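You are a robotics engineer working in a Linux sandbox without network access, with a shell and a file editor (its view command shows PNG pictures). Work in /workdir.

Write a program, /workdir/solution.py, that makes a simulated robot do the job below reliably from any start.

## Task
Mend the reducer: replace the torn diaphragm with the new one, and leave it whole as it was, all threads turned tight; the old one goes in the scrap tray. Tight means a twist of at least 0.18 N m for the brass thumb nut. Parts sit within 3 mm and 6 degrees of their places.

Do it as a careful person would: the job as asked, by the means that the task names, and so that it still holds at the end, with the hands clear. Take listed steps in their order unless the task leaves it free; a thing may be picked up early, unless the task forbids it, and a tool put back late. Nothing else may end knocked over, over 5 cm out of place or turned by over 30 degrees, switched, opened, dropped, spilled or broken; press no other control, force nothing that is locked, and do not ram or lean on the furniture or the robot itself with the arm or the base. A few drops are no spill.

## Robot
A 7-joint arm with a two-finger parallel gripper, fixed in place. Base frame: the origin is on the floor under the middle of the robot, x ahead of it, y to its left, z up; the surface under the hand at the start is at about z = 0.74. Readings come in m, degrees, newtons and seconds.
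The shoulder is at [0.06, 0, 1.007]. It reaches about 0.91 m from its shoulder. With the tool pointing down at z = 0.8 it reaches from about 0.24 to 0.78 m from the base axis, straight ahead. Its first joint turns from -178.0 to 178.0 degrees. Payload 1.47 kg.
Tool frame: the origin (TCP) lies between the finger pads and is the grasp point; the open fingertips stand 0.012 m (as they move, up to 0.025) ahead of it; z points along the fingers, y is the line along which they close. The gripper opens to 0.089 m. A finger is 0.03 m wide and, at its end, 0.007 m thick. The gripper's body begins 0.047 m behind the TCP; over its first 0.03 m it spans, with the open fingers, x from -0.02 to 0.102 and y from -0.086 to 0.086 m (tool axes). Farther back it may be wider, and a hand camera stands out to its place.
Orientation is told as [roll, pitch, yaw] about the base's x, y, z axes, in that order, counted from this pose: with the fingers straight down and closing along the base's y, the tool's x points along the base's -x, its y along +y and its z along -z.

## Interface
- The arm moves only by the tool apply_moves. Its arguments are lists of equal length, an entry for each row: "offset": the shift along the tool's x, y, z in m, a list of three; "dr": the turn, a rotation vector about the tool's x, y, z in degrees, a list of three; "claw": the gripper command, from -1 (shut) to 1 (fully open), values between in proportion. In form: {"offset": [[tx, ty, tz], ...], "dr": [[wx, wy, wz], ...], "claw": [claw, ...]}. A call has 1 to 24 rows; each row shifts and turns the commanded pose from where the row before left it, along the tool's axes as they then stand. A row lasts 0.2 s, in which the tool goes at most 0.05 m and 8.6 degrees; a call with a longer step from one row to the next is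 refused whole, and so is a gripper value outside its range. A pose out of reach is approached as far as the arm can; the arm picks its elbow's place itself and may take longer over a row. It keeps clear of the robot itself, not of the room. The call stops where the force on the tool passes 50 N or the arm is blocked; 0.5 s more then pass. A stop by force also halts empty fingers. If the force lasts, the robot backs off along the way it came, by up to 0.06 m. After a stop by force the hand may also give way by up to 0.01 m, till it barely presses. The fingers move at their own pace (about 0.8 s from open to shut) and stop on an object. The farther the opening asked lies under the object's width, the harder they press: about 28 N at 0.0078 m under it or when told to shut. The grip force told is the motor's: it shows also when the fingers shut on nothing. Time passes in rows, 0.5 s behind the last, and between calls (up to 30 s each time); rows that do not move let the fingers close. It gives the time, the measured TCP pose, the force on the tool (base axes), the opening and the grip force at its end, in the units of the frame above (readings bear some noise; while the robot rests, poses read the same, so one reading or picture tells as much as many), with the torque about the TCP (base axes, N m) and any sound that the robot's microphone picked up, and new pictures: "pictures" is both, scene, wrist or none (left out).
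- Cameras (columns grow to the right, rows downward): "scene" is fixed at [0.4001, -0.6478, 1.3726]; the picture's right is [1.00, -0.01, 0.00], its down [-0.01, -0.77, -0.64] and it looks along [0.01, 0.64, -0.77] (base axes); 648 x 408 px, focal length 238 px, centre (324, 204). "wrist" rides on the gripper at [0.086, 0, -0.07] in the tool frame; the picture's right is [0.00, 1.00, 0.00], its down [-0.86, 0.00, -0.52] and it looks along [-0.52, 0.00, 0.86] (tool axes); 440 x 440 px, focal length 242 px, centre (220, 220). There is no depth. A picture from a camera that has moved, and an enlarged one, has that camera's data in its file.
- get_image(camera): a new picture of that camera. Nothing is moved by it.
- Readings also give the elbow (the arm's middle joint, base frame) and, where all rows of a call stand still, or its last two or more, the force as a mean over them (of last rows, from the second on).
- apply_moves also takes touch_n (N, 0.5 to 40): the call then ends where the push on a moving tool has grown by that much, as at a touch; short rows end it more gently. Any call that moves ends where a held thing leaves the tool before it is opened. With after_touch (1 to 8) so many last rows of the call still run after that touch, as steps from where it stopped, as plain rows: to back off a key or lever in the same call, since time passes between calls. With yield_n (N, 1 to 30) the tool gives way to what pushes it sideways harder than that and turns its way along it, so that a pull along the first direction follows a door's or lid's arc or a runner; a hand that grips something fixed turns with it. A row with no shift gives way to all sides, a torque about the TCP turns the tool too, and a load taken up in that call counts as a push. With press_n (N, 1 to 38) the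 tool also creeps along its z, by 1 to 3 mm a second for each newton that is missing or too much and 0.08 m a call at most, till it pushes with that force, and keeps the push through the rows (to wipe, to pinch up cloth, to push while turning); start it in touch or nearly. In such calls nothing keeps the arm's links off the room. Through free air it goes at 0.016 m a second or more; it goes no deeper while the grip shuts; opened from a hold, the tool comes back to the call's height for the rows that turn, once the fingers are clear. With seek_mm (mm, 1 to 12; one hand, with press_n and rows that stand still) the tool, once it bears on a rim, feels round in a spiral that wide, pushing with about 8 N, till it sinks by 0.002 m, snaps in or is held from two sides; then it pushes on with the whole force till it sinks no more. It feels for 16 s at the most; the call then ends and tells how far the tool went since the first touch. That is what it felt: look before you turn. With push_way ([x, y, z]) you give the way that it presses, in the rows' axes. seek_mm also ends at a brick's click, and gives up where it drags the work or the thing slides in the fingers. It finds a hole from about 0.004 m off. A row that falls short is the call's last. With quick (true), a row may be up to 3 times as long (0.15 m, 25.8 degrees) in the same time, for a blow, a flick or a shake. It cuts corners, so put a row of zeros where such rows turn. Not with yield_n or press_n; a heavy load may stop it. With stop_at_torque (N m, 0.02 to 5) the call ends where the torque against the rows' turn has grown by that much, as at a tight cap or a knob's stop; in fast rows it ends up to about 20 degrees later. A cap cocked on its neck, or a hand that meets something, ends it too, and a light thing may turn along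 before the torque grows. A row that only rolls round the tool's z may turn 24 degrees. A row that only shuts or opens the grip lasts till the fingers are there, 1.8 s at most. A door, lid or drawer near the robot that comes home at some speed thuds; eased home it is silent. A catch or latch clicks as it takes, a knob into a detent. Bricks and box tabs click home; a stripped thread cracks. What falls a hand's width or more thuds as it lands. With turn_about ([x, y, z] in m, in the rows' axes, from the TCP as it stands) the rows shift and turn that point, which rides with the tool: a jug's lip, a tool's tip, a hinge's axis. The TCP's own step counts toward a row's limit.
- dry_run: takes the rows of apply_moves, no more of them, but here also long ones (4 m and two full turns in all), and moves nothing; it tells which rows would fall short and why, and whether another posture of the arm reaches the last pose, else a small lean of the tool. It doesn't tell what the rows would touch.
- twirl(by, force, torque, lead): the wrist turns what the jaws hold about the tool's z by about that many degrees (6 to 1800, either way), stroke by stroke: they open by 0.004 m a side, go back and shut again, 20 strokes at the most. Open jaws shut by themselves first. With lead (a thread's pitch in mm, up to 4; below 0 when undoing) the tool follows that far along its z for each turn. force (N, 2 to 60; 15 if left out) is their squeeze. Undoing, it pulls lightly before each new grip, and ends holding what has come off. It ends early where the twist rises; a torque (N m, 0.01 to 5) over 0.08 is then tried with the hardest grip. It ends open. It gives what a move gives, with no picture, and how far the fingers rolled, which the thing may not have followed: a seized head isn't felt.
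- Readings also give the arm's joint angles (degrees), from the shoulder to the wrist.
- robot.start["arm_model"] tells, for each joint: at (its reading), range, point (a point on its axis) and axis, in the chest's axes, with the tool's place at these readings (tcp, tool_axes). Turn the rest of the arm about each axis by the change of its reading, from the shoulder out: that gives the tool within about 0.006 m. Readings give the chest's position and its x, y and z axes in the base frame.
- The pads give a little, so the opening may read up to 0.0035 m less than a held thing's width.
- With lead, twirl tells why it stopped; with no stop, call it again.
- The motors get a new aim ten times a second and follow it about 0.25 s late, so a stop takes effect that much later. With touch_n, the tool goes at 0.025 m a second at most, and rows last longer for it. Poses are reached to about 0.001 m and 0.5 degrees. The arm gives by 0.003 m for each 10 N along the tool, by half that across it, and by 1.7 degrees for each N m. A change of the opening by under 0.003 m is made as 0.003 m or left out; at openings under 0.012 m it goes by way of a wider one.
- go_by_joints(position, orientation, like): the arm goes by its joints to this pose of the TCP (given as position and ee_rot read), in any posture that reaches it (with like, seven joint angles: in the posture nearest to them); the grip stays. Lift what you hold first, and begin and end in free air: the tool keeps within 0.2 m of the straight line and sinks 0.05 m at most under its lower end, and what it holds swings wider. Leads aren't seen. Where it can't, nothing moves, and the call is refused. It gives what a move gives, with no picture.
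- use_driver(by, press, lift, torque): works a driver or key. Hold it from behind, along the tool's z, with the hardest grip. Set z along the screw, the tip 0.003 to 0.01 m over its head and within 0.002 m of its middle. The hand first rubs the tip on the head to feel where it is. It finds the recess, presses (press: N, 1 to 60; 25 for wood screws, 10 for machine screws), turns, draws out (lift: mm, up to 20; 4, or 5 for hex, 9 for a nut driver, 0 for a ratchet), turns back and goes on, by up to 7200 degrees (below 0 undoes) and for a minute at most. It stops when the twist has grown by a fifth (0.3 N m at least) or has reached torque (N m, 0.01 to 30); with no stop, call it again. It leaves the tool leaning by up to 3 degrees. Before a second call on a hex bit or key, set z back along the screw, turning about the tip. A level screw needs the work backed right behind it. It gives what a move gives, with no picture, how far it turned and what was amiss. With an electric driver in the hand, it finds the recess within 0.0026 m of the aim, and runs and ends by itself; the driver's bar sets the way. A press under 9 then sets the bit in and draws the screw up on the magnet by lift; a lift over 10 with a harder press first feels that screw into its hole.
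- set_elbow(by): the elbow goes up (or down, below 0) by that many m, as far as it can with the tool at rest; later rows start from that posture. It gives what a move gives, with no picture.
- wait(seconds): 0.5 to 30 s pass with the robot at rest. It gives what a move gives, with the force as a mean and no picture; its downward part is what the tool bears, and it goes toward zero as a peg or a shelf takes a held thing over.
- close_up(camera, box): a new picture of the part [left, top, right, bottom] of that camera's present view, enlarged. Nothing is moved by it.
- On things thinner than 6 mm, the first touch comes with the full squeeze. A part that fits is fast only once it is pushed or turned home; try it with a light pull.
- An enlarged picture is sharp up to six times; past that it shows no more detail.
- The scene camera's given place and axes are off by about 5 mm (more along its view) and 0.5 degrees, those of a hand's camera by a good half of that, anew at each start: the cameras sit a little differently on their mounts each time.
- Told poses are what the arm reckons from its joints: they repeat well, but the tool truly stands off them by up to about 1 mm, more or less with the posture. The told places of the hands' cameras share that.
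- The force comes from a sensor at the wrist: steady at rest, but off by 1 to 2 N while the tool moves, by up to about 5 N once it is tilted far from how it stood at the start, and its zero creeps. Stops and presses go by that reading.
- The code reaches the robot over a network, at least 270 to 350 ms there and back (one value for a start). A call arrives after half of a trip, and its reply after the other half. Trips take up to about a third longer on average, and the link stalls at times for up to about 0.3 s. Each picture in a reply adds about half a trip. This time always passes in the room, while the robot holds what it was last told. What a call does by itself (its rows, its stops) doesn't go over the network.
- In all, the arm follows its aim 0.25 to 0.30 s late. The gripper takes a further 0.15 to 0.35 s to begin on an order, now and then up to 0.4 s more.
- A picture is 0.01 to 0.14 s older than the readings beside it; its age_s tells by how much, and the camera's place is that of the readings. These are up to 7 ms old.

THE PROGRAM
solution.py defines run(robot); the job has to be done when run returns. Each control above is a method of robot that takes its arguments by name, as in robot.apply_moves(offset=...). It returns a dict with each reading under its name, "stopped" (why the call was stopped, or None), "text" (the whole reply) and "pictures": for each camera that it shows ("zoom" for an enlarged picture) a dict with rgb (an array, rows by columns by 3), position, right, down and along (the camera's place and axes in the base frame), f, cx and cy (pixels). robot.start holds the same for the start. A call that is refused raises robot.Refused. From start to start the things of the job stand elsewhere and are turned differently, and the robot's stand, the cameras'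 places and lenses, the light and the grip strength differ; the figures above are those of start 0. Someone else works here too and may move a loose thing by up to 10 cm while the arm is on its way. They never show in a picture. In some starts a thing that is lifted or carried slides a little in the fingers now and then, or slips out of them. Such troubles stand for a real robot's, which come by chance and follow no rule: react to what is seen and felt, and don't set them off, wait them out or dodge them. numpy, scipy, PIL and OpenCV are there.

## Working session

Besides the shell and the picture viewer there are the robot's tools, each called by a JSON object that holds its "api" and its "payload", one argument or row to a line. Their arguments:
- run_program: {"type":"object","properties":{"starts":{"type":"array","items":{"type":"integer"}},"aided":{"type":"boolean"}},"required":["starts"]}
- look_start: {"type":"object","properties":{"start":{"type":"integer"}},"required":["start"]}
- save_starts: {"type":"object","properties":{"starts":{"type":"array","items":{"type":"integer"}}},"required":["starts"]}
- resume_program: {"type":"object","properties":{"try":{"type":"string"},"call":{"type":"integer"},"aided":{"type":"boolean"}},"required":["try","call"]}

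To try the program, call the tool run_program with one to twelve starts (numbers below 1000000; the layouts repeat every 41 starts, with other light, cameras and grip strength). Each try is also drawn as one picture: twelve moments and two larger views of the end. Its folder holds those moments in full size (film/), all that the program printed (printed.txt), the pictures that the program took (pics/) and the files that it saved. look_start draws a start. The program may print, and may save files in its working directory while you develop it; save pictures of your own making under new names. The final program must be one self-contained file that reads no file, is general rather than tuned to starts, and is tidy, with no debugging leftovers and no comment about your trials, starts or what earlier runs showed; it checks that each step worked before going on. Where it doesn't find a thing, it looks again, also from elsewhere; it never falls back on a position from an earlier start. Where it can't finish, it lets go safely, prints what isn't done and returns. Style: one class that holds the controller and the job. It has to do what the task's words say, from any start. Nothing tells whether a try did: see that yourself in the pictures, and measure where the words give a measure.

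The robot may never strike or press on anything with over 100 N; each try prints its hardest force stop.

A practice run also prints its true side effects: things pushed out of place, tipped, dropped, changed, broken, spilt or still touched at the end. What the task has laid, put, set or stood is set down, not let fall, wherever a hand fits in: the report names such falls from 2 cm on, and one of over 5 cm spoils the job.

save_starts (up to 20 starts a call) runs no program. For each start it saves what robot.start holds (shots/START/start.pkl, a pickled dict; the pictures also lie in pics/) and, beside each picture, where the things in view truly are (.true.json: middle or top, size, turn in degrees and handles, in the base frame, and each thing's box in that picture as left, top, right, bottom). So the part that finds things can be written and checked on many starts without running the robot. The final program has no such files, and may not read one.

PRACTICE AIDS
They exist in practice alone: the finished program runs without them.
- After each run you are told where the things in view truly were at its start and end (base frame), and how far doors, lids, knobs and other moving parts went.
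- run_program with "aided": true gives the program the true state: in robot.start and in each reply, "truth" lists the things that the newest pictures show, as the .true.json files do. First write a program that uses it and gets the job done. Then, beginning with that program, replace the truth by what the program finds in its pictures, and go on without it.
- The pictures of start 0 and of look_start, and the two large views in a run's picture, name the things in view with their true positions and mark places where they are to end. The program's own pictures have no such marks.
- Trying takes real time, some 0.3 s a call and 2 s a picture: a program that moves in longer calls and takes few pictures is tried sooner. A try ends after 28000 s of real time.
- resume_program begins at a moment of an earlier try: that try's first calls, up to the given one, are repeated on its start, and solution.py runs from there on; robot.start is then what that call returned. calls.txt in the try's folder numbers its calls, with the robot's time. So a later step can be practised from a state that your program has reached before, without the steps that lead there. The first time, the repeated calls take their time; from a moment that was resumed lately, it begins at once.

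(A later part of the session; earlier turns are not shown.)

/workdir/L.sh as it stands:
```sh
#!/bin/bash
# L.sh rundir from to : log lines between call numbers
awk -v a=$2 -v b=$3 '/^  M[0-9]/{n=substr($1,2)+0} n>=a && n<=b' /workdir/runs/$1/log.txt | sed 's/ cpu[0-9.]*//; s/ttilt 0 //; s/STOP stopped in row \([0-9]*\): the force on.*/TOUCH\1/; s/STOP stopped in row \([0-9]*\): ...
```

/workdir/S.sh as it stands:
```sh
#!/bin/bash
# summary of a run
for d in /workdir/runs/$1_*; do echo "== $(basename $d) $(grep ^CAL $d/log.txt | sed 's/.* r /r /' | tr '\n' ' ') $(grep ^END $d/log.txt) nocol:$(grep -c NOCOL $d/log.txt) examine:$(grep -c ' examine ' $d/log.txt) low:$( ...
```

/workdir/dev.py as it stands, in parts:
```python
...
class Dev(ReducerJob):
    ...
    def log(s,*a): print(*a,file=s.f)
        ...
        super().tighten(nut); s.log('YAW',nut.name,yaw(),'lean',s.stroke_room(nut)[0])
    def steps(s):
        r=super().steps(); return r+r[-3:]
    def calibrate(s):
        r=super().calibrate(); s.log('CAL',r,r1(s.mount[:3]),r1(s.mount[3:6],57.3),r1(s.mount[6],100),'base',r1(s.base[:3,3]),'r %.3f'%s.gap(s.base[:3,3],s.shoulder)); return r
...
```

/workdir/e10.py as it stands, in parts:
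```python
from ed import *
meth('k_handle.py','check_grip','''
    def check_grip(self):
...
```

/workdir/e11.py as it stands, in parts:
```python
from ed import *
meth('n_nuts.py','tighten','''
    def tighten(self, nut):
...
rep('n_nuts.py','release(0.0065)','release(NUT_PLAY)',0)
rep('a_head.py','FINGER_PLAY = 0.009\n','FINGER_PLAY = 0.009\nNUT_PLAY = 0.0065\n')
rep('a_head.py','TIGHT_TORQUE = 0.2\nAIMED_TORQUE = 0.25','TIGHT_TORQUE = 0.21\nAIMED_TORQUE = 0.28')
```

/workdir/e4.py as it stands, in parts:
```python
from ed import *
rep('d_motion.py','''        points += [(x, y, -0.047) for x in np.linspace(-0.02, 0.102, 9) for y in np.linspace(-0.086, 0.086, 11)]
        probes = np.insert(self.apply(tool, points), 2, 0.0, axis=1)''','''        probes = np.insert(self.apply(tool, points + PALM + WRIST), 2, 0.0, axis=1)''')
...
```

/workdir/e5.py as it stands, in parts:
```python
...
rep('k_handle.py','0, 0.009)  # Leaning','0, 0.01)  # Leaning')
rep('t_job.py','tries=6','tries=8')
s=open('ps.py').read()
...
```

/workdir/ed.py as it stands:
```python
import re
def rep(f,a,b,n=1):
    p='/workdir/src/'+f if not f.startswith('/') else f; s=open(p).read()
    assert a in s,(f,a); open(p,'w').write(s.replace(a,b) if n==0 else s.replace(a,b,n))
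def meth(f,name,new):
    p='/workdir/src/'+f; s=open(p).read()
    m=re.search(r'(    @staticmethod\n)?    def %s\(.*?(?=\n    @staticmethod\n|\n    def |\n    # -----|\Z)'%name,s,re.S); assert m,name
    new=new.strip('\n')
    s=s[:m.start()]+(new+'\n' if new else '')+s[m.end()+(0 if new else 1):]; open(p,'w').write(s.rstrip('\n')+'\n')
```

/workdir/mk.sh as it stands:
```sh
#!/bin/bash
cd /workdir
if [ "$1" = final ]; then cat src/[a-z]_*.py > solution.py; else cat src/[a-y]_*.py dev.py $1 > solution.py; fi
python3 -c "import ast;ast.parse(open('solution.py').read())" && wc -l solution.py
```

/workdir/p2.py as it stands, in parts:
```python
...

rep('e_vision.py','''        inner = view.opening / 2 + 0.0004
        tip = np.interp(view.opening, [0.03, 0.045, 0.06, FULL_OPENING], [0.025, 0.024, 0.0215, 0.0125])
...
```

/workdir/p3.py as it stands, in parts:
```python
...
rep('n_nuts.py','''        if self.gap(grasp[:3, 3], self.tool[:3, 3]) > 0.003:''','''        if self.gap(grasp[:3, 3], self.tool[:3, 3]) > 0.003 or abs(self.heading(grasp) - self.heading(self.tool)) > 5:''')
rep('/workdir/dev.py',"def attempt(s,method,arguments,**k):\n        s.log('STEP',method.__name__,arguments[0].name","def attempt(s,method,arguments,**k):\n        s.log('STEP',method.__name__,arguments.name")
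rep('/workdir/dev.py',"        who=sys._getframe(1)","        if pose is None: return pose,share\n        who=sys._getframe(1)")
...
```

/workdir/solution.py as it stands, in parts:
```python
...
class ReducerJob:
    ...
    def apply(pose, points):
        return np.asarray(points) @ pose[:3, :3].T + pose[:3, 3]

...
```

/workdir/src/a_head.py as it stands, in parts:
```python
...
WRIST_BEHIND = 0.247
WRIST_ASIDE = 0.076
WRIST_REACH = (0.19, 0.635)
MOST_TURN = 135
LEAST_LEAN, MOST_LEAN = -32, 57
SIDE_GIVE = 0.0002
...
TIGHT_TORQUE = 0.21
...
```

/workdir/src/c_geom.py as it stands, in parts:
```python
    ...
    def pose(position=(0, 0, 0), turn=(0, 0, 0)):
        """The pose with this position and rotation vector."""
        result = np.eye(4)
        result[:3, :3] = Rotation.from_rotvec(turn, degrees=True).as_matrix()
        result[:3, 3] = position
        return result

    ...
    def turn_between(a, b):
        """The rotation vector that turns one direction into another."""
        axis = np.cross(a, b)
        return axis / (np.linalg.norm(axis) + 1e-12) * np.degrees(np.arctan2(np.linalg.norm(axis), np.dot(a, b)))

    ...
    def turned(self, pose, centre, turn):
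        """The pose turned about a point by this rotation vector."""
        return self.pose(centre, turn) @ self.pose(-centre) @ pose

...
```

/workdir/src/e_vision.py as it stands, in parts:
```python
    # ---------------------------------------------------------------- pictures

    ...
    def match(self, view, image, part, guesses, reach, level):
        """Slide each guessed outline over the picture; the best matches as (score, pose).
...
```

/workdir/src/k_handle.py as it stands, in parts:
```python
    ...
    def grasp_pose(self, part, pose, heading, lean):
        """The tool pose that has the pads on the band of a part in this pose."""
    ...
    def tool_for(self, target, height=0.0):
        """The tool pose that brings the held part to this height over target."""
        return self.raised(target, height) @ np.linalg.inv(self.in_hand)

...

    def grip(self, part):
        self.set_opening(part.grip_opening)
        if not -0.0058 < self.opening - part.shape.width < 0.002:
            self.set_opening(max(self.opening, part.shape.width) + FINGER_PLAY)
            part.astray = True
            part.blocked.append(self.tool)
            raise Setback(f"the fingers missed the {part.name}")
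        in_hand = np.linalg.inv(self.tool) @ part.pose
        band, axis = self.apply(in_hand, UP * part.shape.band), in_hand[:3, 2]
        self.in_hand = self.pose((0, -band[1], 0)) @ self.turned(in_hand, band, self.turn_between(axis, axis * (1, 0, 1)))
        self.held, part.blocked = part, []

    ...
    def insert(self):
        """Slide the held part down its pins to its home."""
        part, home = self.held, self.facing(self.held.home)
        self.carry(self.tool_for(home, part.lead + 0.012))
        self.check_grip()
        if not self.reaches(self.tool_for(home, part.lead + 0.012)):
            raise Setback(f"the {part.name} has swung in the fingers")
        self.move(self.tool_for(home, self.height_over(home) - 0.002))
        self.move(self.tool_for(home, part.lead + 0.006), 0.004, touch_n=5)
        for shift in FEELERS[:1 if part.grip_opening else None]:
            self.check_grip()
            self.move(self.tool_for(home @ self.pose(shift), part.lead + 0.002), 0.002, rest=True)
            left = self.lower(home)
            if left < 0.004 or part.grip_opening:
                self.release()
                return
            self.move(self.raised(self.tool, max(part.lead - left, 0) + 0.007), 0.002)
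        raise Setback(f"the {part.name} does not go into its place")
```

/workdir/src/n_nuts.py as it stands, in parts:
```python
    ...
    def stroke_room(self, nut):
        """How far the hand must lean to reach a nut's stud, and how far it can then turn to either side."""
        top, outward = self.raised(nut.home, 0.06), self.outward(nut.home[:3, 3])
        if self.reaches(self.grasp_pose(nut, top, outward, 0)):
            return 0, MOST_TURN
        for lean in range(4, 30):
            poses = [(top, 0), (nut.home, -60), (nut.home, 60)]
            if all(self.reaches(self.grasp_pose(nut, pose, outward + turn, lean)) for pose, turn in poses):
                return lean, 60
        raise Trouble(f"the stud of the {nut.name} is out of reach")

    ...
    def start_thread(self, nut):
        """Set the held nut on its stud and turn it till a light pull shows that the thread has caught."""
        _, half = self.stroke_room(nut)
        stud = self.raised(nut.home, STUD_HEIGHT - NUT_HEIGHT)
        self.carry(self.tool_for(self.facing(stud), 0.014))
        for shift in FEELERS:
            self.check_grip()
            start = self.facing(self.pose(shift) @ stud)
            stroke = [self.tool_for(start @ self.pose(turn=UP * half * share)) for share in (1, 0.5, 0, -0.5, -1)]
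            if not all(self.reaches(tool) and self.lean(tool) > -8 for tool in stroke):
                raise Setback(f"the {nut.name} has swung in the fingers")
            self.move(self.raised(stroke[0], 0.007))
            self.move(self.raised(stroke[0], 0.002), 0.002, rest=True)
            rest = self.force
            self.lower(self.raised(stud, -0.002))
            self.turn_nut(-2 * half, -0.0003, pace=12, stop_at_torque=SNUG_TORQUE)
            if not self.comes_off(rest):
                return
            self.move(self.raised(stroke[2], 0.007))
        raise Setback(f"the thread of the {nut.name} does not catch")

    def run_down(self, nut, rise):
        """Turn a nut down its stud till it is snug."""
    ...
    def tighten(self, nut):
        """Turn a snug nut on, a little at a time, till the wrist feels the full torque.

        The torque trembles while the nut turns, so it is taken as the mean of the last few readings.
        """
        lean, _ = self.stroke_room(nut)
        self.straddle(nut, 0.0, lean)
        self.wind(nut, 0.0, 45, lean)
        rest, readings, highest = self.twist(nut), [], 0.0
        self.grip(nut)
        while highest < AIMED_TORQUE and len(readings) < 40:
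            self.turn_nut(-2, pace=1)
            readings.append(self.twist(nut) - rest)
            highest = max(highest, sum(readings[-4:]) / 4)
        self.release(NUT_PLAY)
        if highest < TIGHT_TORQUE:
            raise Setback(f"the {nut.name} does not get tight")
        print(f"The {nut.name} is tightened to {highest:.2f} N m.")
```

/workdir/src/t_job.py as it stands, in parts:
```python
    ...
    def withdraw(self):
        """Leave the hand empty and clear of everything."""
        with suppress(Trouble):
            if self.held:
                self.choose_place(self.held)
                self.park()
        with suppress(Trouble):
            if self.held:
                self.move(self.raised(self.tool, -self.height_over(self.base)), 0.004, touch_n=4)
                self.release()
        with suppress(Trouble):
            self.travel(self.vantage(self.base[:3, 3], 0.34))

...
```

```bash
cd /workdir && cat > e12.py <<'EOF'
from ed import *
meth('d_motion.py','reaches','''
    def reaches(self, tool, stretch=0.0):
        x, y, z = self.apply(np.linalg.inv(tool), self.shoulder)
        return WRIST_REACH[0] <= np.hypot(np.hypot(x, y) - WRIST_ASIDE, z + WRIST_BEHIND) <= WRIST_REACH[1] + stretch
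''')
rep('a_head.py','WRIST_REACH = (0.19, 0.635)\n','WRIST_REACH = (0.19, 0.635)\nSPARE_REACH = 0.01  # Kept in reserve to make up for a part that sits askew in the fingers.\n')
rep('n_nuts.py','all(self.reaches(tool) and self.lean(tool) > -8','all(self.reaches(tool, SPARE_REACH) and self.lean(tool) > -8')
rep('k_handle.py','if not self.reaches(self.tool_for(home, part.lead + 0.012)):','if not self.reaches(self.tool_for(home, part.lead + 0.012), SPARE_REACH):')
rep('n_nuts.py','''        for lean in range(4, 30):
            poses = [(top, 0), (nut.home, -60), (nut.home, 60)]
            if all(self.reaches(self.grasp_pose(nut, pose, outward + turn, lean)) for pose, turn in poses):
''','''        poses = [(top, 0), (nut.home, -60), (nut.home, 60)]
        for lean in range(4, 30):
            if all(self.reaches(self.grasp_pose(nut, pose, outward + turn, lean - 2)) for pose, turn in poses):
''')
rep('n_nuts.py','''        if highest < TIGHT_TORQUE:
''','''        if highest < TIGHT_TORQUE:
            self.run_down(nut, 0.0)
''')
rep('t_job.py','with suppress(Trouble):','with suppress(Trouble, self.robot.Refused):',0)
rep('/workdir/dev.py','''    def steps(s):
        r=super().steps(); return r+r[-3:]
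''','')
EOF
python3 e12.py; ./mk.sh final; awk 'length>120{print FILENAME":"FNR": "length": "$0}' src/*.py; python3 -m pyflakes solution.py 2>&1 | head; python3 - <<'EOF'
import re
s=open('/workdir/solution.py').read()
for n in re.findall(r'def (\w+)',s)+re.findall(r'^([A-Z_]+) =',s,re.M):
    if len(re.findall(r'\b%s\b'%n,s))<2: print('unused',n)
EOF
grep -h "check_grip nut" runs/031_start49/log.txt runs/031_start56/log.txt runs/028_start44/log.txt| cut -c1-170 | sed 's/ERR.*band/band/'
```

```text
1620 solution.py
src/i_parts.py:44: 121:         return [other for other in self.parts if other.name != part.name and other.pose is not None and not other.astray]
src/i_parts.py:62: 127:         guesses = [self.slid(self.upright(part.pose, turn), views[0].eye, rise) for turn in turns for rise in (-0.01, 0, 0.01)]
src/k_handle.py:86: 122:         self.in_hand = self.pose((0, -band[1], 0)) @ self.turned(in_hand, band, self.turn_between(axis, axis * (1, 0, 1)))
python3.13: No module named pyflakes
unused __init__
F29 check_grip nut sh 0.90 p[281.6, -475.4, 752.5] tilt 0.6 band [-0.6, 0.0, 19.0] d [0.4, 0.0, 0.8] rot [-0.0, 0.0, 
F36 check_grip nut sh 0.95 p[47.0, -529.6, 753.8] tilt 0.2 band [0.6, -0.2, 15.4] d [0.1, -0.2, 0.3] rot [0.0, -0.2, 0.
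F43 check_grip nut sh 0.96 p[267.6, -404.7, 752.8] tilt 1.2 band [0.1, -0.0, 15.1] d [-0.1, -0.0, 0.3] rot [-0.0, 1.1, 
F107 check_grip nut sh 0.92 p[202.4, -718.9, 825.7] tilt 0.4 band [-1.0, -0.0, 17.1] d [-0.5, -0.0, -0.1] rot [-0.0, 
F114 check_grip nut sh 0.96 p[254.5, -629.5, 825.1] tilt 1.8 band [-0.3, -0.1, 15.4] d [-0.3, -0.1, 0.2] rot [-0.0, 1
F121 check_grip nut sh 0.98 p[150.0, -629.8, 825.5] tilt 1.6 band [-0.6, 0.0, 13.5] d [-0.5, 0.0, -0.3] rot [0.0, 1.7
F29 check_grip nut sh 0.89 p[256.7, 587.4, 753.8] tilt 0.3 band [-0.4, 0.4, 17.3] d [-0.4, 0.4, 0.3] rot [0.0, -0.2, 0
F36 check_grip nut sh 0.95 p[246.4, 335.0, 753.7] tilt 6.9 band [0.3, 0.2, 15.7] d [0.0, 0.2, 0.4] rot [0.0, -6.9, 0
F43 check_grip nut sh 0.96 p[477.5, 258.0, 753.3] tilt 0.4 band [0.2, 0.3, 15.4] d [-0.2, 0.3, 0.6] rot [0.0, -0.1, -
F107 check_grip nut sh 0.90 p[509.9, 579.5, 825.8] tilt 0.2 band [-0.7, 0.3, 18.1] d [-0.5, 0.3, 0.4] rot [0.0, -0.2, 
F114 check_grip nut sh 0.97 p[409.2, 552.3, 826.9] tilt 1.9 band [-2.2, 0.2, 14.5] d [-1.7, 0.2, -0.8] rot [0.0, 2.1
F121 check_grip nut sh 0.98 p[481.7, 478.7, 826.9] tilt 2.0 band [-1.7, 0.2, 14.0] d [-1.9, 0.2, -1.0] rot [0.0, 2.2
F29 check_grip nut sh 0.95 p[544.2, -119.5, 753.7] tilt 0.3 band [-0.4, -0.0, 15.2] d [-0.6, -0.0, -0.1] rot [-0.0, -0
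F36 check_grip nut sh 0.91 p[544.2, 119.4, 753.4] tilt 1.8 band [0.3, 0.3, 14.1] d [0.0, 0.3, 0.5] rot [-0.1, -1.9, -
F43 check_grip nut sh 0.92 p[601.0, 170.2, 753.1] tilt 1.4 band [0.6, -0.1, 16.1] d [0.1, -0.1, 0.7] rot [-0.0, 1.5, 0
F107 check_grip nut sh 0.92 p[769.7, -0.1, 826.5] tilt 0.3 band [-0.6, 0.2, 15.3] d [-0.2, 0.2, 0.2] rot [-0.0, -0.2
F114 check_grip nut sh 0.96 p[680.9, 51.9, 826.0] tilt 2.1 band [-0.2, 0.1, 15.1] d [-0.3, 0.1, 0.0] rot [0.0, 2.2, -
F121 check_grip nut sh 0.95 p[680.6, -52.6, 826.5] tilt 1.9 band [-0.7, 0.1, 14.9] d [-0.3, 0.1, 0.0] rot [0.1, 2.0, 
```

```bash
cd /workdir && cat > e13.py <<'EOF'
from ed import *
rep('i_parts.py','''        return [other for other in self.parts if other.name != part.name and other.pose is not None and not other.astray]
''','''        return [other for other in self.parts
                if other.name != part.name and other.pose is not None and not other.astray]
''')
rep('i_parts.py','''views[0].eye, rise) for turn in turns for rise in (-0.01, 0, 0.01)]''','''views[0].eye, rise)
                   for turn in turns for rise in (-0.01, 0, 0.01)]''')
rep('k_handle.py','''        self.in_hand = self.pose((0, -band[1], 0)) @ self.turned(in_hand, band, self.turn_between(axis, axis * (1, 0, 1)))
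''','''        squared = self.turned(in_hand, band, self.turn_between(axis, axis * (1, 0, 1)))
        self.in_hand = self.pose((0, -band[1], 0)) @ squared
''')
rep('k_handle.py','''    def grip(self, part):
''','''    def grip(self, part):
        """Shut the fingers on a part, which centres it between them and squares it with the pads."""
''')
rep('e_vision.py','    # ---------------------------------------------------------------- pictures','    # ---------------------------------------------------------------- pictures')
EOF
python3 e13.py; ./mk.sh
```

```text
1699 solution.py
```

{"api": "run_program", "payload": {
  "starts": [42,65,43,45,47,50,53,54],
  "aided": true
}}

```text
start 42: the program ran to its end; ended at 1855 s after 797 calls; force stops 0; side effects: none; picture: runs/032_start42/film.png
truly, at the start (base frame, m): diaphragm middle [0.741, 0.273, 0.751], turned -88.0 degrees; reducer cover middle [0.723, 0.1, 0.827], turned -90.0 degrees; brass thumb nut middle [0.77, 0.1, 0.817], turned -90.0 degrees; brass thumb nut middle [0.68, 0.152, 0.817], turned -90.0 degrees; brass thumb nut middle [0.68, 0.048, 0.817], turned -90.0 degrees; scrap top [0.754, -0.096, 0.744], turned -72.0 degrees
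truly, at the end (base frame, m): diaphragm middle [0.724, 0.1, 0.809], turned -90.0 degrees; reducer cover middle [0.723, 0.1, 0.827], turned -90.0 degrees; brass thumb nut middle [0.77, 0.1, 0.817], turned -15.0 degrees; brass thumb nut middle [0.68, 0.152, 0.817], turned 111.0 degrees; brass thumb nut middle [0.68, 0.048, 0.817], turned 112.0 degrees; torn diaphragm middle [0.773, -0.11, 0.755], turned -107.0 degrees; scrap top [0.754, -0.096, 0.744], turned -72.0 degrees; scrap tray middle [0.754, -0.096, 0.757], turned -72.0 degrees; reducer leaflet middle [1.045, 0.02, 0.873], turned -76.0 degrees
The far thumb nut is tightened to 0.29 N m.
The left thumb nut is tightened to 0.29 N m.
The right thumb nut is tightened to 0.30 N m.
The diaphragm is replaced and the reducer is whole and tight.

start 65: the program ran to its end; ended at 1757 s after 755 calls; force stops 0; side effects: none; picture: runs/032_start65/film.png
truly, at the start (base frame, m): diaphragm middle [0.627, 0.235, 0.751], turned 98.0 degrees; reducer cover middle [0.723, 0.05, 0.827], turned -90.0 degrees; brass thumb nut middle [0.77, 0.05, 0.817], turned -90.0 degrees; brass thumb nut middle [0.68, 0.102, 0.817], turned -90.0 degrees; brass thumb nut middle [0.68, -0.002, 0.817], turned -90.0 degrees; torn diaphragm middle [0.723, 0.05, 0.809], turned -90.0 degrees; scrap top [0.71, -0.153, 0.744], turned -103.0 degrees
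truly, at the end (base frame, m): diaphragm middle [0.703, 0.061, 0.809], turned 30.0 degrees; reducer cover middle [0.723, 0.05, 0.827], turned -90.0 degrees; brass thumb nut middle [0.77, 0.05, 0.817], turned -19.0 degrees; brass thumb nut middle [0.68, 0.102, 0.817], turned 119.0 degrees; brass thumb nut middle [0.68, -0.002, 0.817], turned 108.0 degrees; torn diaphragm middle [0.71, -0.157, 0.755], turned -109.0 degrees; scrap top [0.71, -0.153, 0.744], turned -103.0 degrees; scrap tray middle [0.71, -0.153, 0.757], turned -103.0 degrees; reducer leaflet middle [1.076, 0.013, 0.873], turned -103.0 degrees
truly, parts that move: brown carton front top flap turns from 90 (shut) to 0 (open) degrees: 0 at the start, 0 to 0 on the way, 0 at the end
The far thumb nut is tightened to 0.28 N m.
The left thumb nut is tightened to 0.28 N m.
The right thumb nut is tightened to 0.31 N m.
The diaphragm is replaced and the reducer is whole and tight.

start 43: the program ran to its end; ended at 1650 s after 724 calls; force stops 1, the hardest at 50 N; side effects: none; picture: runs/032_start43/film.png
truly, at the start (base frame, m): diaphragm middle [0.679, 0.167, 0.751], turned -160.0 degrees; reducer cover middle [0.673, 0.0, 0.827], turned -90.0 degrees; brass thumb nut middle [0.72, 0.0, 0.817], turned -90.0 degrees; brass thumb nut middle [0.63, 0.052, 0.817], turned -90.0 degrees; brass thumb nut middle [0.63, -0.052, 0.817], turned -90.0 degrees; torn diaphragm middle [0.673, 0.0, 0.809], turned -90.0 degrees; scrap top [0.692, -0.194, 0.744], turned -94.0 degrees
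truly, at the end (base frame, m): diaphragm middle [0.653, -0.012, 0.809], turned 150.0 degrees; reducer cover middle [0.673, -0.001, 0.827], turned -90.0 degrees; brass thumb nut middle [0.72, 0.0, 0.817], turned 20.0 degrees; brass thumb nut middle [0.63, 0.052, 0.817], turned 86.0 degrees; brass thumb nut middle [0.63, -0.052, 0.817], turned 105.0 degrees; torn diaphragm middle [0.696, -0.203, 0.755], turned -107.0 degrees; scrap top [0.692, -0.194, 0.744], turned -94.0 degrees; scrap tray middle [0.692, -0.194, 0.757], turned -94.0 degrees; reducer leaflet middle [0.999, -0.016, 0.873], turned -98.0 degrees; temperature sensor middle [0.64, 0.384, 0.765], turned -90.0 degrees
Trying again: the far thumb nut slipped out of the fingers.
The far thumb nut is tightened to 0.31 N m.
The left thumb nut is tightened to 0.29 N m.
The right thumb nut is tightened to 0.29 N m.
The diaphragm is replaced and the reducer is whole and tight.

start 45: the program ran to its end; ended at 1596 s after 693 calls; force stops 0; side effects: none; picture: runs/032_start45/film.png
truly, at the start (base frame, m): diaphragm middle [0.751, 0.194, 0.751], turned -143.0 degrees; reducer cover middle [0.673, 0.0, 0.827], turned -90.0 degrees; brass thumb nut middle [0.72, 0.0, 0.817], turned -90.0 degrees; brass thumb nut middle [0.63, 0.052, 0.817], turned -90.0 degrees; brass thumb nut middle [0.63, -0.052, 0.817], turned -90.0 degrees; torn diaphragm middle [0.673, 0.0, 0.809], turned -90.0 degrees; scrap top [0.752, -0.203, 0.744], turned -85.0 degrees
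truly, at the end (base frame, m): diaphragm middle [0.653, -0.012, 0.809], turned 150.0 degrees; reducer cover middle [0.672, 0.0, 0.827], turned -90.0 degrees; brass thumb nut middle [0.72, 0.0, 0.817], turned 112.0 degrees; brass thumb nut middle [0.63, 0.052, 0.817], turned 112.0 degrees; brass thumb nut middle [0.63, -0.052, 0.817], turned 104.0 degrees; torn diaphragm middle [0.759, -0.216, 0.755], turned -106.0 degrees; scrap top [0.751, -0.202, 0.744], turned -85.0 degrees; scrap tray middle [0.751, -0.202, 0.757], turned -85.0 degrees; reducer leaflet middle [0.966, -0.016, 0.873], turned -94.0 degrees; temperature sensor middle [0.64, 0.384, 0.765], turned -90.0 degrees
truly, parts that move: brown carton front top flap turns from 90 (shut) to 0 (open) degrees: 0 at the start, 0 to 0 on the way, 0 at the end
The far thumb nut is tightened to 0.32 N m.
The left thumb nut is tightened to 0.34 N m.
The right thumb nut is tightened to 0.29 N m.
The diaphragm is replaced and the reducer is whole and tight.

start 47: the program ran to its end; ended at 1609 s after 685 calls; force stops 0; side effects: none; picture: runs/032_start47/film.png
truly, at the start (base frame, m): diaphragm middle [0.703, -0.376, 0.751], turned -159.0 degrees; reducer cover middle [0.476, -0.476, 0.827], turned -135.0 degrees; brass thumb nut middle [0.509, -0.509, 0.817], turned -135.0 degrees; brass thumb nut middle [0.482, -0.409, 0.817], turned -135.0 degrees; brass thumb nut middle [0.409, -0.482, 0.817], turned -135.0 degrees; scrap top [0.404, -0.691, 0.744], turned -131.0 degrees
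truly, at the end (base frame, m): diaphragm middle [0.476, -0.476, 0.809], turned -135.0 degrees; reducer cover middle [0.476, -0.476, 0.827], turned -135.0 degrees; brass thumb nut middle [0.509, -0.509, 0.817], turned 62.0 degrees; brass thumb nut middle [0.482, -0.409, 0.817], turned 65.0 degrees; brass thumb nut middle [0.409, -0.482, 0.817], turned 41.0 degrees; torn diaphragm middle [0.4, -0.705, 0.755], turned -149.0 degrees; scrap top [0.404, -0.691, 0.744], turned -131.0 degrees; scrap tray middle [0.404, -0.691, 0.757], turned -131.0 degrees; reducer leaflet middle [0.67, -0.745, 0.873], turned -138.0 degrees
Trying again: the new diaphragm slipped out of the fingers.
The far thumb nut is tightened to 0.29 N m.
The left thumb nut is tightened to 0.32 N m.
The right thumb nut is tightened to 0.31 N m.
The diaphragm is replaced and the reducer is whole and tight.

start 50: the program ran to its end; ended at 1540 s after 672 calls; force stops 0; side effects: none; picture: runs/032_start50/film.png
truly, at the start (base frame, m): diaphragm middle [0.637, 0.327, 0.751], turned -1.0 degrees; reducer cover middle [0.673, 0.15, 0.827], turned -90.0 degrees; brass thumb nut middle [0.72, 0.15, 0.817], turned -90.0 degrees; brass thumb nut middle [0.63, 0.202, 0.817], turned -90.0 degrees; brass thumb nut middle [0.63, 0.098, 0.817], turned -90.0 degrees; torn diaphragm middle [0.673, 0.15, 0.809], turned -90.0 degrees; scrap top [0.74, -0.065, 0.744], turned -100.0 degrees
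truly, at the end (base frame, m): diaphragm middle [0.655, 0.161, 0.809], turned 30.0 degrees; reducer cover middle [0.673, 0.149, 0.827], turned -90.0 degrees; brass thumb nut middle [0.72, 0.15, 0.817], turned 111.0 degrees; brass thumb nut middle [0.63, 0.202, 0.817], turned 108.0 degrees; brass thumb nut middle [0.63, 0.098, 0.817], turned 113.0 degrees; torn diaphragm middle [0.74, -0.071, 0.755], turned -109.0 degrees; scrap top [0.739, -0.065, 0.744], turned -100.0 degrees; scrap tray middle [0.739, -0.065, 0.757], turned -100.0 degrees; reducer leaflet middle [1.019, 0.073, 0.873], turned -95.0 degrees; temperature sensor middle [0.64, 0.534, 0.765], turned -90.0 degrees
truly, parts that move: brown carton left top flap turns from 90 (shut) to 0 (open) degrees: 0 at the start, 0 to 0 on the way, 0 at the end
The far thumb nut is tightened to 0.31 N m.
The left thumb nut is tightened to 0.31 N m.
The right thumb nut is tightened to 0.34 N m.
The diaphragm is replaced and the reducer is whole and tight.

start 53: the program ran to its end; ended at 1522 s after 676 calls; force stops 0; side effects: none; picture: runs/032_start53/film.png
truly, at the start (base frame, m): diaphragm middle [0.515, 0.164, 0.751], turned 14.0 degrees; reducer cover middle [0.673, 0.05, 0.827], turned -90.0 degrees; brass thumb nut middle [0.72, 0.05, 0.817], turned -90.0 degrees; brass thumb nut middle [0.63, 0.102, 0.817], turned -90.0 degrees; brass thumb nut middle [0.63, -0.002, 0.817], turned -90.0 degrees; torn diaphragm middle [0.673, 0.05, 0.809], turned -90.0 degrees; scrap top [0.68, -0.151, 0.744], turned -77.0 degrees
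truly, at the end (base frame, m): diaphragm middle [0.653, 0.061, 0.809], turned 30.0 degrees; reducer cover middle [0.673, 0.05, 0.827], turned -90.0 degrees; brass thumb nut middle [0.72, 0.05, 0.817], turned 116.0 degrees; brass thumb nut middle [0.63, 0.102, 0.817], turned -153.0 degrees; brass thumb nut middle [0.63, -0.002, 0.817], turned 110.0 degrees; torn diaphragm middle [0.697, -0.167, 0.755], turned -111.0 degrees; scrap top [0.68, -0.151, 0.744], turned -77.0 degrees; scrap tray middle [0.68, -0.151, 0.757], turned -77.0 degrees; reducer leaflet middle [0.957, 0.152, 0.873], turned -90.0 degrees; temperature sensor middle [0.64, 0.434, 0.765], turned -90.0 degrees
The far thumb nut is tightened to 0.30 N m.
The left thumb nut is tightened to 0.29 N m.
The right thumb nut is tightened to 0.29 N m.
The diaphragm is replaced and the reducer is whole and tight.

start 54: the program ran to its end; ended at 1541 s after 669 calls; force stops 0; side effects: none; picture: runs/032_start54/film.png
truly, at the start (base frame, m): diaphragm middle [0.679, -0.321, 0.751], turned -53.0 degrees; reducer cover middle [0.476, -0.476, 0.827], turned -135.0 degrees; brass thumb nut middle [0.509, -0.509, 0.817], turned -135.0 degrees; brass thumb nut middle [0.482, -0.409, 0.817], turned -135.0 degrees; brass thumb nut middle [0.409, -0.482, 0.817], turned -135.0 degrees; torn diaphragm middle [0.476, -0.476, 0.809], turned -135.0 degrees; scrap top [0.362, -0.664, 0.744], turned -125.0 degrees; scrap tray middle [0.362, -0.664, 0.757], turned -125.0 degrees
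truly, at the end (base frame, m): diaphragm middle [0.471, -0.454, 0.809], turned -15.0 degrees; reducer cover middle [0.476, -0.476, 0.827], turned -135.0 degrees; brass thumb nut middle [0.509, -0.509, 0.817], turned 62.0 degrees; brass thumb nut middle [0.482, -0.409, 0.817], turned 64.0 degrees; brass thumb nut middle [0.409, -0.482, 0.817], turned 55.0 degrees; torn diaphragm middle [0.361, -0.684, 0.755], turned -151.0 degrees; scrap top [0.362, -0.664, 0.744], turned -125.0 degrees; scrap tray middle [0.362, -0.664, 0.757], turned -125.0 degrees; reducer leaflet middle [0.715, -0.715, 0.873], turned -123.0 degrees
truly, parts that move: brown carton back top flap turns from 90 (shut) to 0 (open) degrees: 0 at the start, 0 to 0 on the way, 0 at the end
The far thumb nut is tightened to 0.28 N m.
The left thumb nut is tightened to 0.30 N m.
The right thumb nut is tightened to 0.31 N m.
The diaphragm is replaced and the reducer is whole and tight.
```

```bash
cd /workdir; ./S.sh 032
```

```text
== 032_start42 r 0.658  END t 1855.1 nocol:0 examine:1 low:
== 032_start43 r 0.600  END t 1649.9 nocol:0 examine:3 low:
SLIP c440 far at [-158.2, -115.4, 27.8]  ttilt 90 z[0.74, 0.766] w 0.0
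== 032_start45 r 0.600  END t 1596.2 nocol:0 examine:1 low:
== 032_start47 r 0.619  END t 1609.0 nocol:0 examine:2 low:
SLIP c336 new diaphragm at [86.7, 222.3, 32.1]  yaw 0.3 ttilt 0 z[0.74, 0.762] w 0.012
== 032_start50 r 0.619  END t 1540.0 nocol:0 examine:1 low:
== 032_start53 r 0.602  END t 1522.3 nocol:0 examine:2 low:F97 F98 F118 
== 032_start54 r 0.619  END t 1540.7 nocol:0 examine:1 low:
== 032_start65 r 0.653  END t 1756.7 nocol:0 examine:1 low:
```

```bash
cd /workdir; n=$(grep -m1 "stops so far" runs/032_start43/log.txt | awk '{print substr($1,2)}'); echo $n; ./L.sh 032_start43 $((n-8)) $((n+8)) 150; grep -m1 "stops so far" runs/032_start43/log.txt | sed 's/.*STOP/STOP/'; echo; grep -E "^(F|STEP|NOCOL|TAKEN)" runs/032_start53/log.txt | awk '/^F9[5-9]/{p=1} p' | cut -c1-130 | sed -n '1,5p;22,36p'
```

```text
116
M108 t236 travel<approach p[.6297,.0507,.8702] r[.2,.2,170.0] F[.1,-.4,.4] Mz-.02 w.0351 g0 j[0,0,15]  
M109 t238 travel<straddle p[.6303,.0507,.8917] r[.2,.2,170.0] F[-.2,-.2,.2] Mz-.02 w.0351 g0 j[0,0,15]  
M110 t239 travel<straddle p[.6299,.0516,.8915] r[-.2,.1,-174.5] F[-.3,-.3,.0] Mz-.02 w.0351 g0 j[3,-1,0]  
M111 t241 travel<straddle p[.6296,.0503,.8634] r[-.2,.0,-175.1] F[-.2,-.4,.0] Mz-.01 w.0351 g0 j[2,-1,0]  
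M112 t242 straddle<unscrew p[.6294,.0504,.8635] r[.3,.1,-175.1] F[-.3,-.2,.1] Mz-.01 w.0323 g0 j[2,-1,1]  
M113 t245 reach_down<straddle p[.6307,.0515,.8385] r[.3,.1,-175.1] F[-.5,-.3,.0] Mz-.02 w.0323 g0 j[2,-1,1]  
M114 t247 swing<wind p[.6303,.051,.8385] r[.1,.1,50.0] F[-.4,-.2,.1] Mz-.02 w.0323 g0 j[-20,12,126]  
M115 t249 grip<unscrew p[.6304,.051,.8386] r[.1,.1,50.1] F[.7,-.3,.2] Mz-.05 w.0252 g28 j[-20,12,126]  
M116 t250 swing<turn_nut p[.6304,.051,.8381] r[.0,.1,52.0] F[-1.4,-.5,1.0] Mz.02 w.0252 g28 j[-20,12,125] TOUCH3
M117 t254 swing<turn_nut p[.63,.0505,.8389] r[-.2,-.3,-77.7] F[.4,-3.1,-3.5] Mz-.03 w.0252 g29 j[19,-12,-89]  EXTRA {'stops so far': '1,the hardest at
M118 t256 release<wind p[.6299,.0506,.8388] r[-.1,-.3,-77.8] F[-.2,-.4,-.3] Mz-.03 w.0321 g0 j[19,-12,-89]  EXTRA {'stops so far': '1,the hardest at 5
M119 t259 swing<wind p[.6302,.051,.8407] r[.0,.0,49.9] F[-.2,-.5,-.3] Mz-.02 w.0321 g0 j[-21,12,126]  EXTRA {'stops so far': '1,the hardest at 50 N'}
M120 t260 wind<unscrew p[.6302,.0511,.8387] r[.0,.0,50.0] F[-.1,-.7,.0] Mz-.02 w.0321 g0 j[-20,12,126]  EXTRA {'stops so far': '1,the hardest at 50 N'
M121 t262 grip<unscrew p[.6302,.051,.8388] r[.0,.0,50.0] F[.0,-.5,-.1] Mz-.02 w.0256 g28 j[-21,12,126]  EXTRA {'stops so far': '1,the hardest at 50 N'
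M122 t266 swing<turn_nut p[.6303,.0508,.839] r[.0,.0,-39.9] F[.3,-.2,-4.5] Mz.02 w.0256 g28 j[25,-16,-124]  EXTRA {'stops so far': '1,the hardest at 5
M123 t268 release<wind p[.6304,.0508,.8392] r[.0,.0,-39.9] F[-.4,-.4,-.3] Mz-.02 w.0323 g0 j[25,-16,-124]  EXTRA {'stops so far': '1,the hardest at 50
M124 t271 swing<wind p[.6302,.0505,.841] r[.0,.0,49.7] F[-.1,-.3,.1] Mz-.02 w.0323 g0 j[-21,12,127]  EXTRA {'stops so far': '1,the hardest at 50 N'}
STOP stopped in row 3: the force on the tool passed its limit at  EXTRA {'stops so far': '1, the hardest at 50 N'}

F95 settle spring sh 1.00 p[659.2, 49.4, 810.0] tilt 0.0 ERR [0.2, -0.7, -0.0] ttilt 0 z[0.81, 0.84] cpu0.1
STEP refit cover call 392 t 886.0
F96 measure cover sh 0.95 p[465.5, -5.8, 740.1] tilt 0.0 ERR [0.3, 0.1, 0.6] yaw -0.1 ttilt 0 z[0.74, 0.795] cpu1.9
F97 measure cover sh 0.02 p[465.5, -5.8, 739.5] tilt 0.1 ERR [-14.3, -77.0, -0.0] yaw 117.8 ttilt 0 z[0.74, 0.795] cpu0.2
F98 settle cover sh 0.02 p[465.4, -5.8, 740.0] tilt 0.0 ERR [-14.4, -77.0, 0.5] yaw 117.9 ttilt 0 z[0.74, 0.795] cpu0.1
F114 settle nut sh 0.85 p[720.1, 49.4, 805.1] tilt 0.0 ERR [0.0, -0.6, 0.6] ttilt 0 z[0.805, 0.83] cpu0.1
STEP refit left thumb nut call 496 t 1132.3
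F115 measure nut sh 0.96 p[614.7, 244.4, 730.2] tilt 0.0 ERR [-0.5, -0.4, -9.3] ttilt 0 z[0.74, 0.765] cpu0.1
F116 measure nut sh 0.87 p[614.7, 244.6, 738.0] tilt 0.5 ERR [-0.5, -0.4, -1.5] ttilt 0 z[0.74, 0.765] cpu0.1
F117 settle nut sh 0.87 p[614.8, 244.5, 738.5] tilt 0.0 ERR [-0.4, -0.4, -1.0] ttilt 0 z[0.74, 0.765] cpu0.0
F118 check_grip nut sh 0.56 p[634.0, 101.4, 822.5] tilt 5.9 ERR [5.3, -0.2, 8.9] ttilt 0 z[0.813, 0.838] cpu0.2 band [6.1, -0.3, 1
F119 measure nut sh 0.84 p[629.9, 101.5, 803.9] tilt 0.0 ERR [-0.2, -0.5, -0.6] ttilt 0 z[0.805, 0.83] cpu0.1
F120 measure nut sh 0.91 p[629.5, 101.5, 804.6] tilt 0.8 ERR [-0.5, -0.4, 0.1] ttilt 0 z[0.805, 0.83] cpu0.2
F121 settle nut sh 0.91 p[629.8, 101.5, 804.7] tilt 0.0 ERR [-0.4, -0.4, 0.2] ttilt 0 z[0.805, 0.83] cpu0.0
STEP refit right thumb nut call 560 t 1292.9
F122 measure nut sh 0.88 p[398.3, 109.6, 729.6] tilt 0.0 ERR [-0.8, -0.1, -9.9] ttilt 0 z[0.74, 0.765] cpu0.1
F123 measure nut sh 0.89 p[399.1, 110.1, 740.1] tilt 0.2 ERR [0.1, 0.1, 0.6] ttilt 0 z[0.74, 0.765] cpu0.2
F124 settle nut sh 0.88 p[399.1, 110.1, 740.1] tilt 0.0 ERR [0.2, 0.1, 0.6] ttilt 0 z[0.74, 0.765] cpu0.1
F125 check_grip nut sh 0.94 p[630.6, -3.1, 826.0] tilt 1.9 ERR [-0.8, -0.1, -0.6] ttilt 0 z[0.826, 0.851] cpu0.2 band [-0.5, 0.3, 
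F126 measure nut sh 0.86 p[630.1, -2.3, 804.4] tilt 0.0 ERR [0.1, -0.3, -0.1] ttilt 0 z[0.805, 0.83] cpu0.1
```

```bash
cd /workdir && grep -H "passed its limit" runs/*/log.txt | grep -v "touch" | grep "stops so far" | awk -F: '!s[$1]++' | sed 's/runs.//; s/.log.txt//; s/, /,/g; s/STOP.*EXTRA//' | cut -c1-200; ./L.sh 032_start53 502 520 170;  grep "^F118" runs/032_start53/log.txt
```

```text
016_start1:  M145 t328 swing<turn_nut p[0.6807,0.1526,0.8362] r[-0.1,0.0,63.7] F[0.7,1.1,0.8] Mz0.07 w0.0252 g29 j[-17,13,122]  {'stops so far': '1,the hardest at 50 N'}
024_start24:  M650 t1401 carry<carry p[0.577,-0.1575,0.8322] r[-4.8,34.8,166.0] F[-0.5,-2.2,0.6] Mz0.16 w0.0224 g6 j[39,31,-38]  {'stops so far': '1,the hardest at 58 N'}
032_start43:  M116 t250 swing<turn_nut p[0.6304,0.051,0.8381] r[0.0,0.1,52.0] F[-1.4,-0.5,1.0] Mz0.02 w0.0252 g28 j[-20,12,125]  {'stops so far': '1,the hardest at 50 N'}
M503 t1147 reach_down<pick p[.6154,.2448,.7729] r[.0,-.3,-156.1] F[-.6,-1.1,.3] Mz.00 w.0357 g0 j[8,-7,4]  
M504 t1149 grip<pick p[.6153,.2447,.7725] r[-.1,-.3,-156.1] F[-.4,-1.0,.5] Mz.00 w.0253 g28 j[8,-7,4]  
M505 t1158 carry<start_thread p[.6297,.1014,.8636] r[.0,-.2,-170.2] F[-.4,-1.1,-.4] Mz.00 w.0248 g28 j[4,-2,2]  
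M506 t1160 carry<start_thread p[.63,.1005,.8601] r[.0,-.2,-170.2] F[-.5,-.9,-.1] Mz.00 w.0248 g28 j[4,-2,1]  
F118 check_grip nut sh .56 p[634.0,101.4,822.5] tilt 5.9 ERR [5.3,-.2,8.9] z[.813,.838] band [6.1,-.3,19.2] d [6.5,-.3,3.7] rot [-.2,-6.0,-.6]
M508 t1164 start_thread<refit p[.6369,.0974,.8566] r[.1,5.8,-34.7] F[-.2,-1.0,-.2] Mz-.01 w.0248 g28 j[29,-13,-128]  
M509 t1166 start_thread<refit p[.638,.0978,.8558] r[-.2,5.5,-34.9] F[.0,-1.7,6.2] Mz-.01 w.0248 g28 j[28,-13,-127]  
M510 t1169 lower<start_thread p[.6384,.0985,.8527] r[-.1,5.5,-34.9] F[-.1,-1.2,7.1] Mz-.02 w.0248 g28 j[28,-14,-127]  
M511 t1171 lower<start_thread p[.6384,.0984,.8527] r[.0,5.5,-34.8] F[-.8,-.8,9.5] Mz-.02 w.0248 g28 j[28,-14,-127]  
M512 t1176 swing<turn_nut p[.6241,.1067,.8483] r[.2,5.6,134.7] F[-1.1,-1.1,5.1] Mz.01 w.0248 g28 j[-7,-2,59]  
M513 t1179 swing<turn_nut p[.6342,.1088,.8485] r[-.1,5.6,55.1] F[-.4,-1.0,4.6] Mz-.01 w.0248 g28 j[-20,8,131]  
M514 t1181 comes_off<start_thread p[.634,.1088,.8485] r[-.1,5.6,55.4] F[-.6,-1.1,.9] Mz.00 w.0248 g28 j[-20,8,131]  
M515 t1183 release<wind p[.6341,.1088,.8485] r[-.1,5.6,55.4] F[-.4,-1.0,.4] Mz.00 w.0320 g0 j[-20,8,131]  
M516 t1188 swing<wind p[.6342,.1089,.8487] r[-.1,5.2,-114.1] F[-.4,-1.1,.4] Mz-.01 w.0320 g0 j[16,-4,-53]  
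M517 t1191 swing<wind p[.6321,.106,.8468] r[-.8,5.9,-35.0] F[-6.0,-4.0,1.0] Mz-.04 w.0331 g3 j[29,-15,-126]  
M518 t1192 wind<run_down p[.6318,.1039,.8449] r[.6,-.1,-34.8] F[-.1,-1.0,1.0] Mz.00 w.0320 g0 j[29,-18,-123]  
M519 t1194 grip<run_down p[.6306,.1014,.8445] r[.2,.0,-35.1] F[-5.7,-4.3,2.9] Mz.02 w.0248 g28 j[28,-18,-123]  
M520 t1197 swing<turn_nut p[.6305,.1021,.8439] r[-.1,-.3,55.1] F[-5.0,-3.6,2.5] Mz.03 w.0248 g29 j[-18,11,127]  
F118 check_grip nut sh 0.56 p[634.0, 101.4, 822.5] tilt 5.9 ERR [5.3, -0.2, 8.9] ttilt 0 z[0.813, 0.838] cpu0.2 band [6.1, -0.3, 19.2] d [6.5, -0.3, 3.7] rot [-0.2, -6.0, -0.6]
```

```bash
cd /workdir && python3 - <<'EOF'
import glob,re,numpy as np
rows=[]
for f in sorted(glob.glob('runs/0[123]*/log.txt')):
    for l in open(f):
        m=re.match(r'F(\d+) check_grip (.*?) sh ([\d.]+).*ERR \[(.*?)\].* d \[(.*?)\]',l)
        if m and int(f[5:8])>=17: rows.append((f[5:-8],int(m[1]),m[2],float(m[3]),eval(m[4]),eval(m[5])))
print(len(rows))
for k in set(r[2] for r in rows):
    e=np.array([r[4] for r in rows if r[2]==k]); d=np.array([r[5] for r in rows if r[2]==k]); print(k,len(e),'err med',np.median(e,0),'p90',np.percentile(abs(e),90,0).round(1),'d med',np.median(d,0),'p5',np.percentile(d,5,0).round(1),'p95',np.percentile(d,95,0).round(1))
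for r in rows:
    if abs(r[4][2])>2.5 and r[3]>.4 and r[2]!='diaphragm': print(r)
EOF
```

```text
1330
spring 37 err med [-0.1 -0.3  0. ] p90 [1.3 0.8 1.4] d med [-0.1  0.   0.1] p5 [-0.5 -0.5 -0.3] p95 [1.2 0.6 1. ]
diaphragm 574 err med [-0.15  0.1  -0.5 ] p90 [1.2 2.4 2.2] d med [-0.2  0.   0.4] p5 [-0.6 -1.3 -1.2] p95 [0.9 1.1 1.5]
nut 385 err med [-0.3 -0.1 -0.2] p90 [1.3 1.1 1.4] d med [-0.4  0.   0.1] p5 [-1.3 -0.6 -0.6] p95 [0.4 0.5 0.7]
seat 45 err med [-0.4  0.  -0.2] p90 [ 1.2  1.2 10.2] d med [-0.2  0.   0.1] p5 [-0.8 -0.6 -0.4] p95 [0.  0.5 0.3]
cover 157 err med [-0.1 -0.2  0.7] p90 [1.  1.1 1.7] d med [-0.1  0.  -0.2] p5 [-0.6 -0.5 -0.7] p95 [0.6 0.4 0.4]
seat with spring 132 err med [-0.05 -0.1   0.  ] p90 [3.8 1.1 3.2] d med [-0.1  0.   0.1] p5 [-0.8 -0.5 -0.3] p95 [0.5 0.5 0.5]
('017_start14', 46, 'cover', 0.75, (1.1, -1.1, 3.2), (-0.3, -0.5, -0.9))
('017_start14', 213, 'seat', 0.85, (0.3, -0.3, 3.0), (0.0, -0.0, 0.0))
('019_start11', 57, 'seat', 0.92, (-1.0, 0.7, 12.6), (0.0, -0.7, 0.2))
('019_start11', 91, 'seat', 0.8, (-0.2, 1.1, 12.9), (0.0, -0.5, 0.2))
('019_start11', 92, 'seat', 0.85, (-0.1, 0.2, 11.9), (0.0, 0.2, 0.4))
('019_start22', 59, 'seat', 0.88, (7.6, 1.1, 9.4), (-0.1, 0.1, -0.0))
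('019_start22', 93, 'seat', 0.95, (-0.8, 1.8, 10.7), (0.1, -0.7, 0.4))
('019_start22', 94, 'seat', 0.86, (-0.7, 1.2, 10.8), (-0.1, 0.5, 0.1))
('020_start14', 29, 'nut', 0.94, (1.3, -0.7, 2.6), (-1.4, -0.7, -0.2))
('020_start14', 50, 'cover', 0.76, (1.0, -1.3, 3.4), (-0.1, -0.3, -0.1))
('020_start14', 96, 'seat with spring', 0.95, (0.6, -0.6, 2.8), (0.3, -0.4, 0.4))
('020_start14', 107, 'cover', 0.69, (0.4, -1.2, 4.0), (-0.4, -0.4, -1.1))
('020_start14', 108, 'cover', 0.71, (0.6, -0.8, 3.7), (0.7, 0.0, 0.6))
('020_start14', 115, 'nut', 0.95, (0.7, -0.4, 3.1), (0.0, -0.1, 0.2))
('021_start18', 43, 'nut', 0.62, (-2.9, -3.6, -6.1), (-4.8, 3.3, -2.9))
('021_start18', 47, 'nut', 0.6, (-9.6, -3.2, -12.2), (-5.9, 2.6, -3.5))
('021_start18', 51, 'nut', 0.62, (-9.6, -3.0, -11.4), (-6.0, 2.9, -3.5))
('021_start18', 55, 'nut', 0.62, (-9.8, -3.3, -12.3), (-5.6, 2.6, -3.2))
('021_start18', 59, 'nut', 0.6, (-9.7, -2.5, -11.8), (-5.8, 2.5, -3.5))
('021_start20', 151, 'seat with spring', 0.87, (-0.3, -0.7, 4.9), (-1.7, -0.6, -0.3))
('021_start20', 164, 'seat with spring', 0.69, (4.4, -1.2, -3.7), (-0.7, -0.1, -0.1))
('021_start20', 168, 'seat with spring', 0.7, (5.4, -0.8, -4.0), (0.1, -0.2, 0.3))
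('021_start20', 172, 'seat with spring', 0.68, (4.7, -1.1, -3.8), (-0.3, -0.4, 0.1))
('021_start20', 176, 'seat with spring', 0.67, (4.7, -0.7, -3.2), (-0.0, -0.2, 0.4))
('021_start20', 180, 'seat with spring', 0.68, (4.6, -1.1, -3.2), (-0.1, -0.5, 0.4))
('021_start20', 184, 'seat with spring', 0.69, (4.6, -0.8, -3.7), (-0.0, -0.5, 0.4))
('021_start21', 76, 'seat with spring', 0.64, (4.8, -0.3, -3.0), (-0.2, 0.1, 0.1))
('021_start21', 80, 'seat with spring', 0.66, (4.7, 0.9, -3.6), (-0.0, -0.3, 0.2))
('021_start21', 101, 'seat with spring', 0.64, (4.0, 0.3, -3.5), (-1.0, -0.2, -0.4))
('021_start21', 105, 'seat with spring', 0.61, (4.8, 0.2, -3.3), (0.4, -0.0, 0.5))
('021_start21', 109, 'seat with spring', 0.67, (5.1, 0.6, -3.8), (-0.4, -0.1, 0.1))
('021_start21', 113, 'seat with spring', 0.69, (4.9, 0.1, -3.7), (0.0, -0.2, 0.2))
('021_start21', 117, 'seat with spring', 0.65, (5.0, 0.7, -3.7), (-0.8, -0.2, -0.2))
('021_start21', 121, 'seat with spring', 0.66, (5.4, 0.1, -3.7), (-0.1, -0.0, 0.0))
('023_start23', 58, 'nut', 0.88, (-1.0, -0.2, 3.3), (-1.0, -0.1, -0.0))
('025_start26', 58, 'nut', 0.58, (-5.4, -0.5, 4.4), (7.4, 0.2, 4.1))
('025_start26', 59, 'nut', 0.74, (-1.3, -0.3, 3.4), (3.4, -0.6, 2.8))
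('032_start53', 118, 'nut', 0.56, (5.3, -0.2, 8.9), (6.5, -0.3, 3.7))
```

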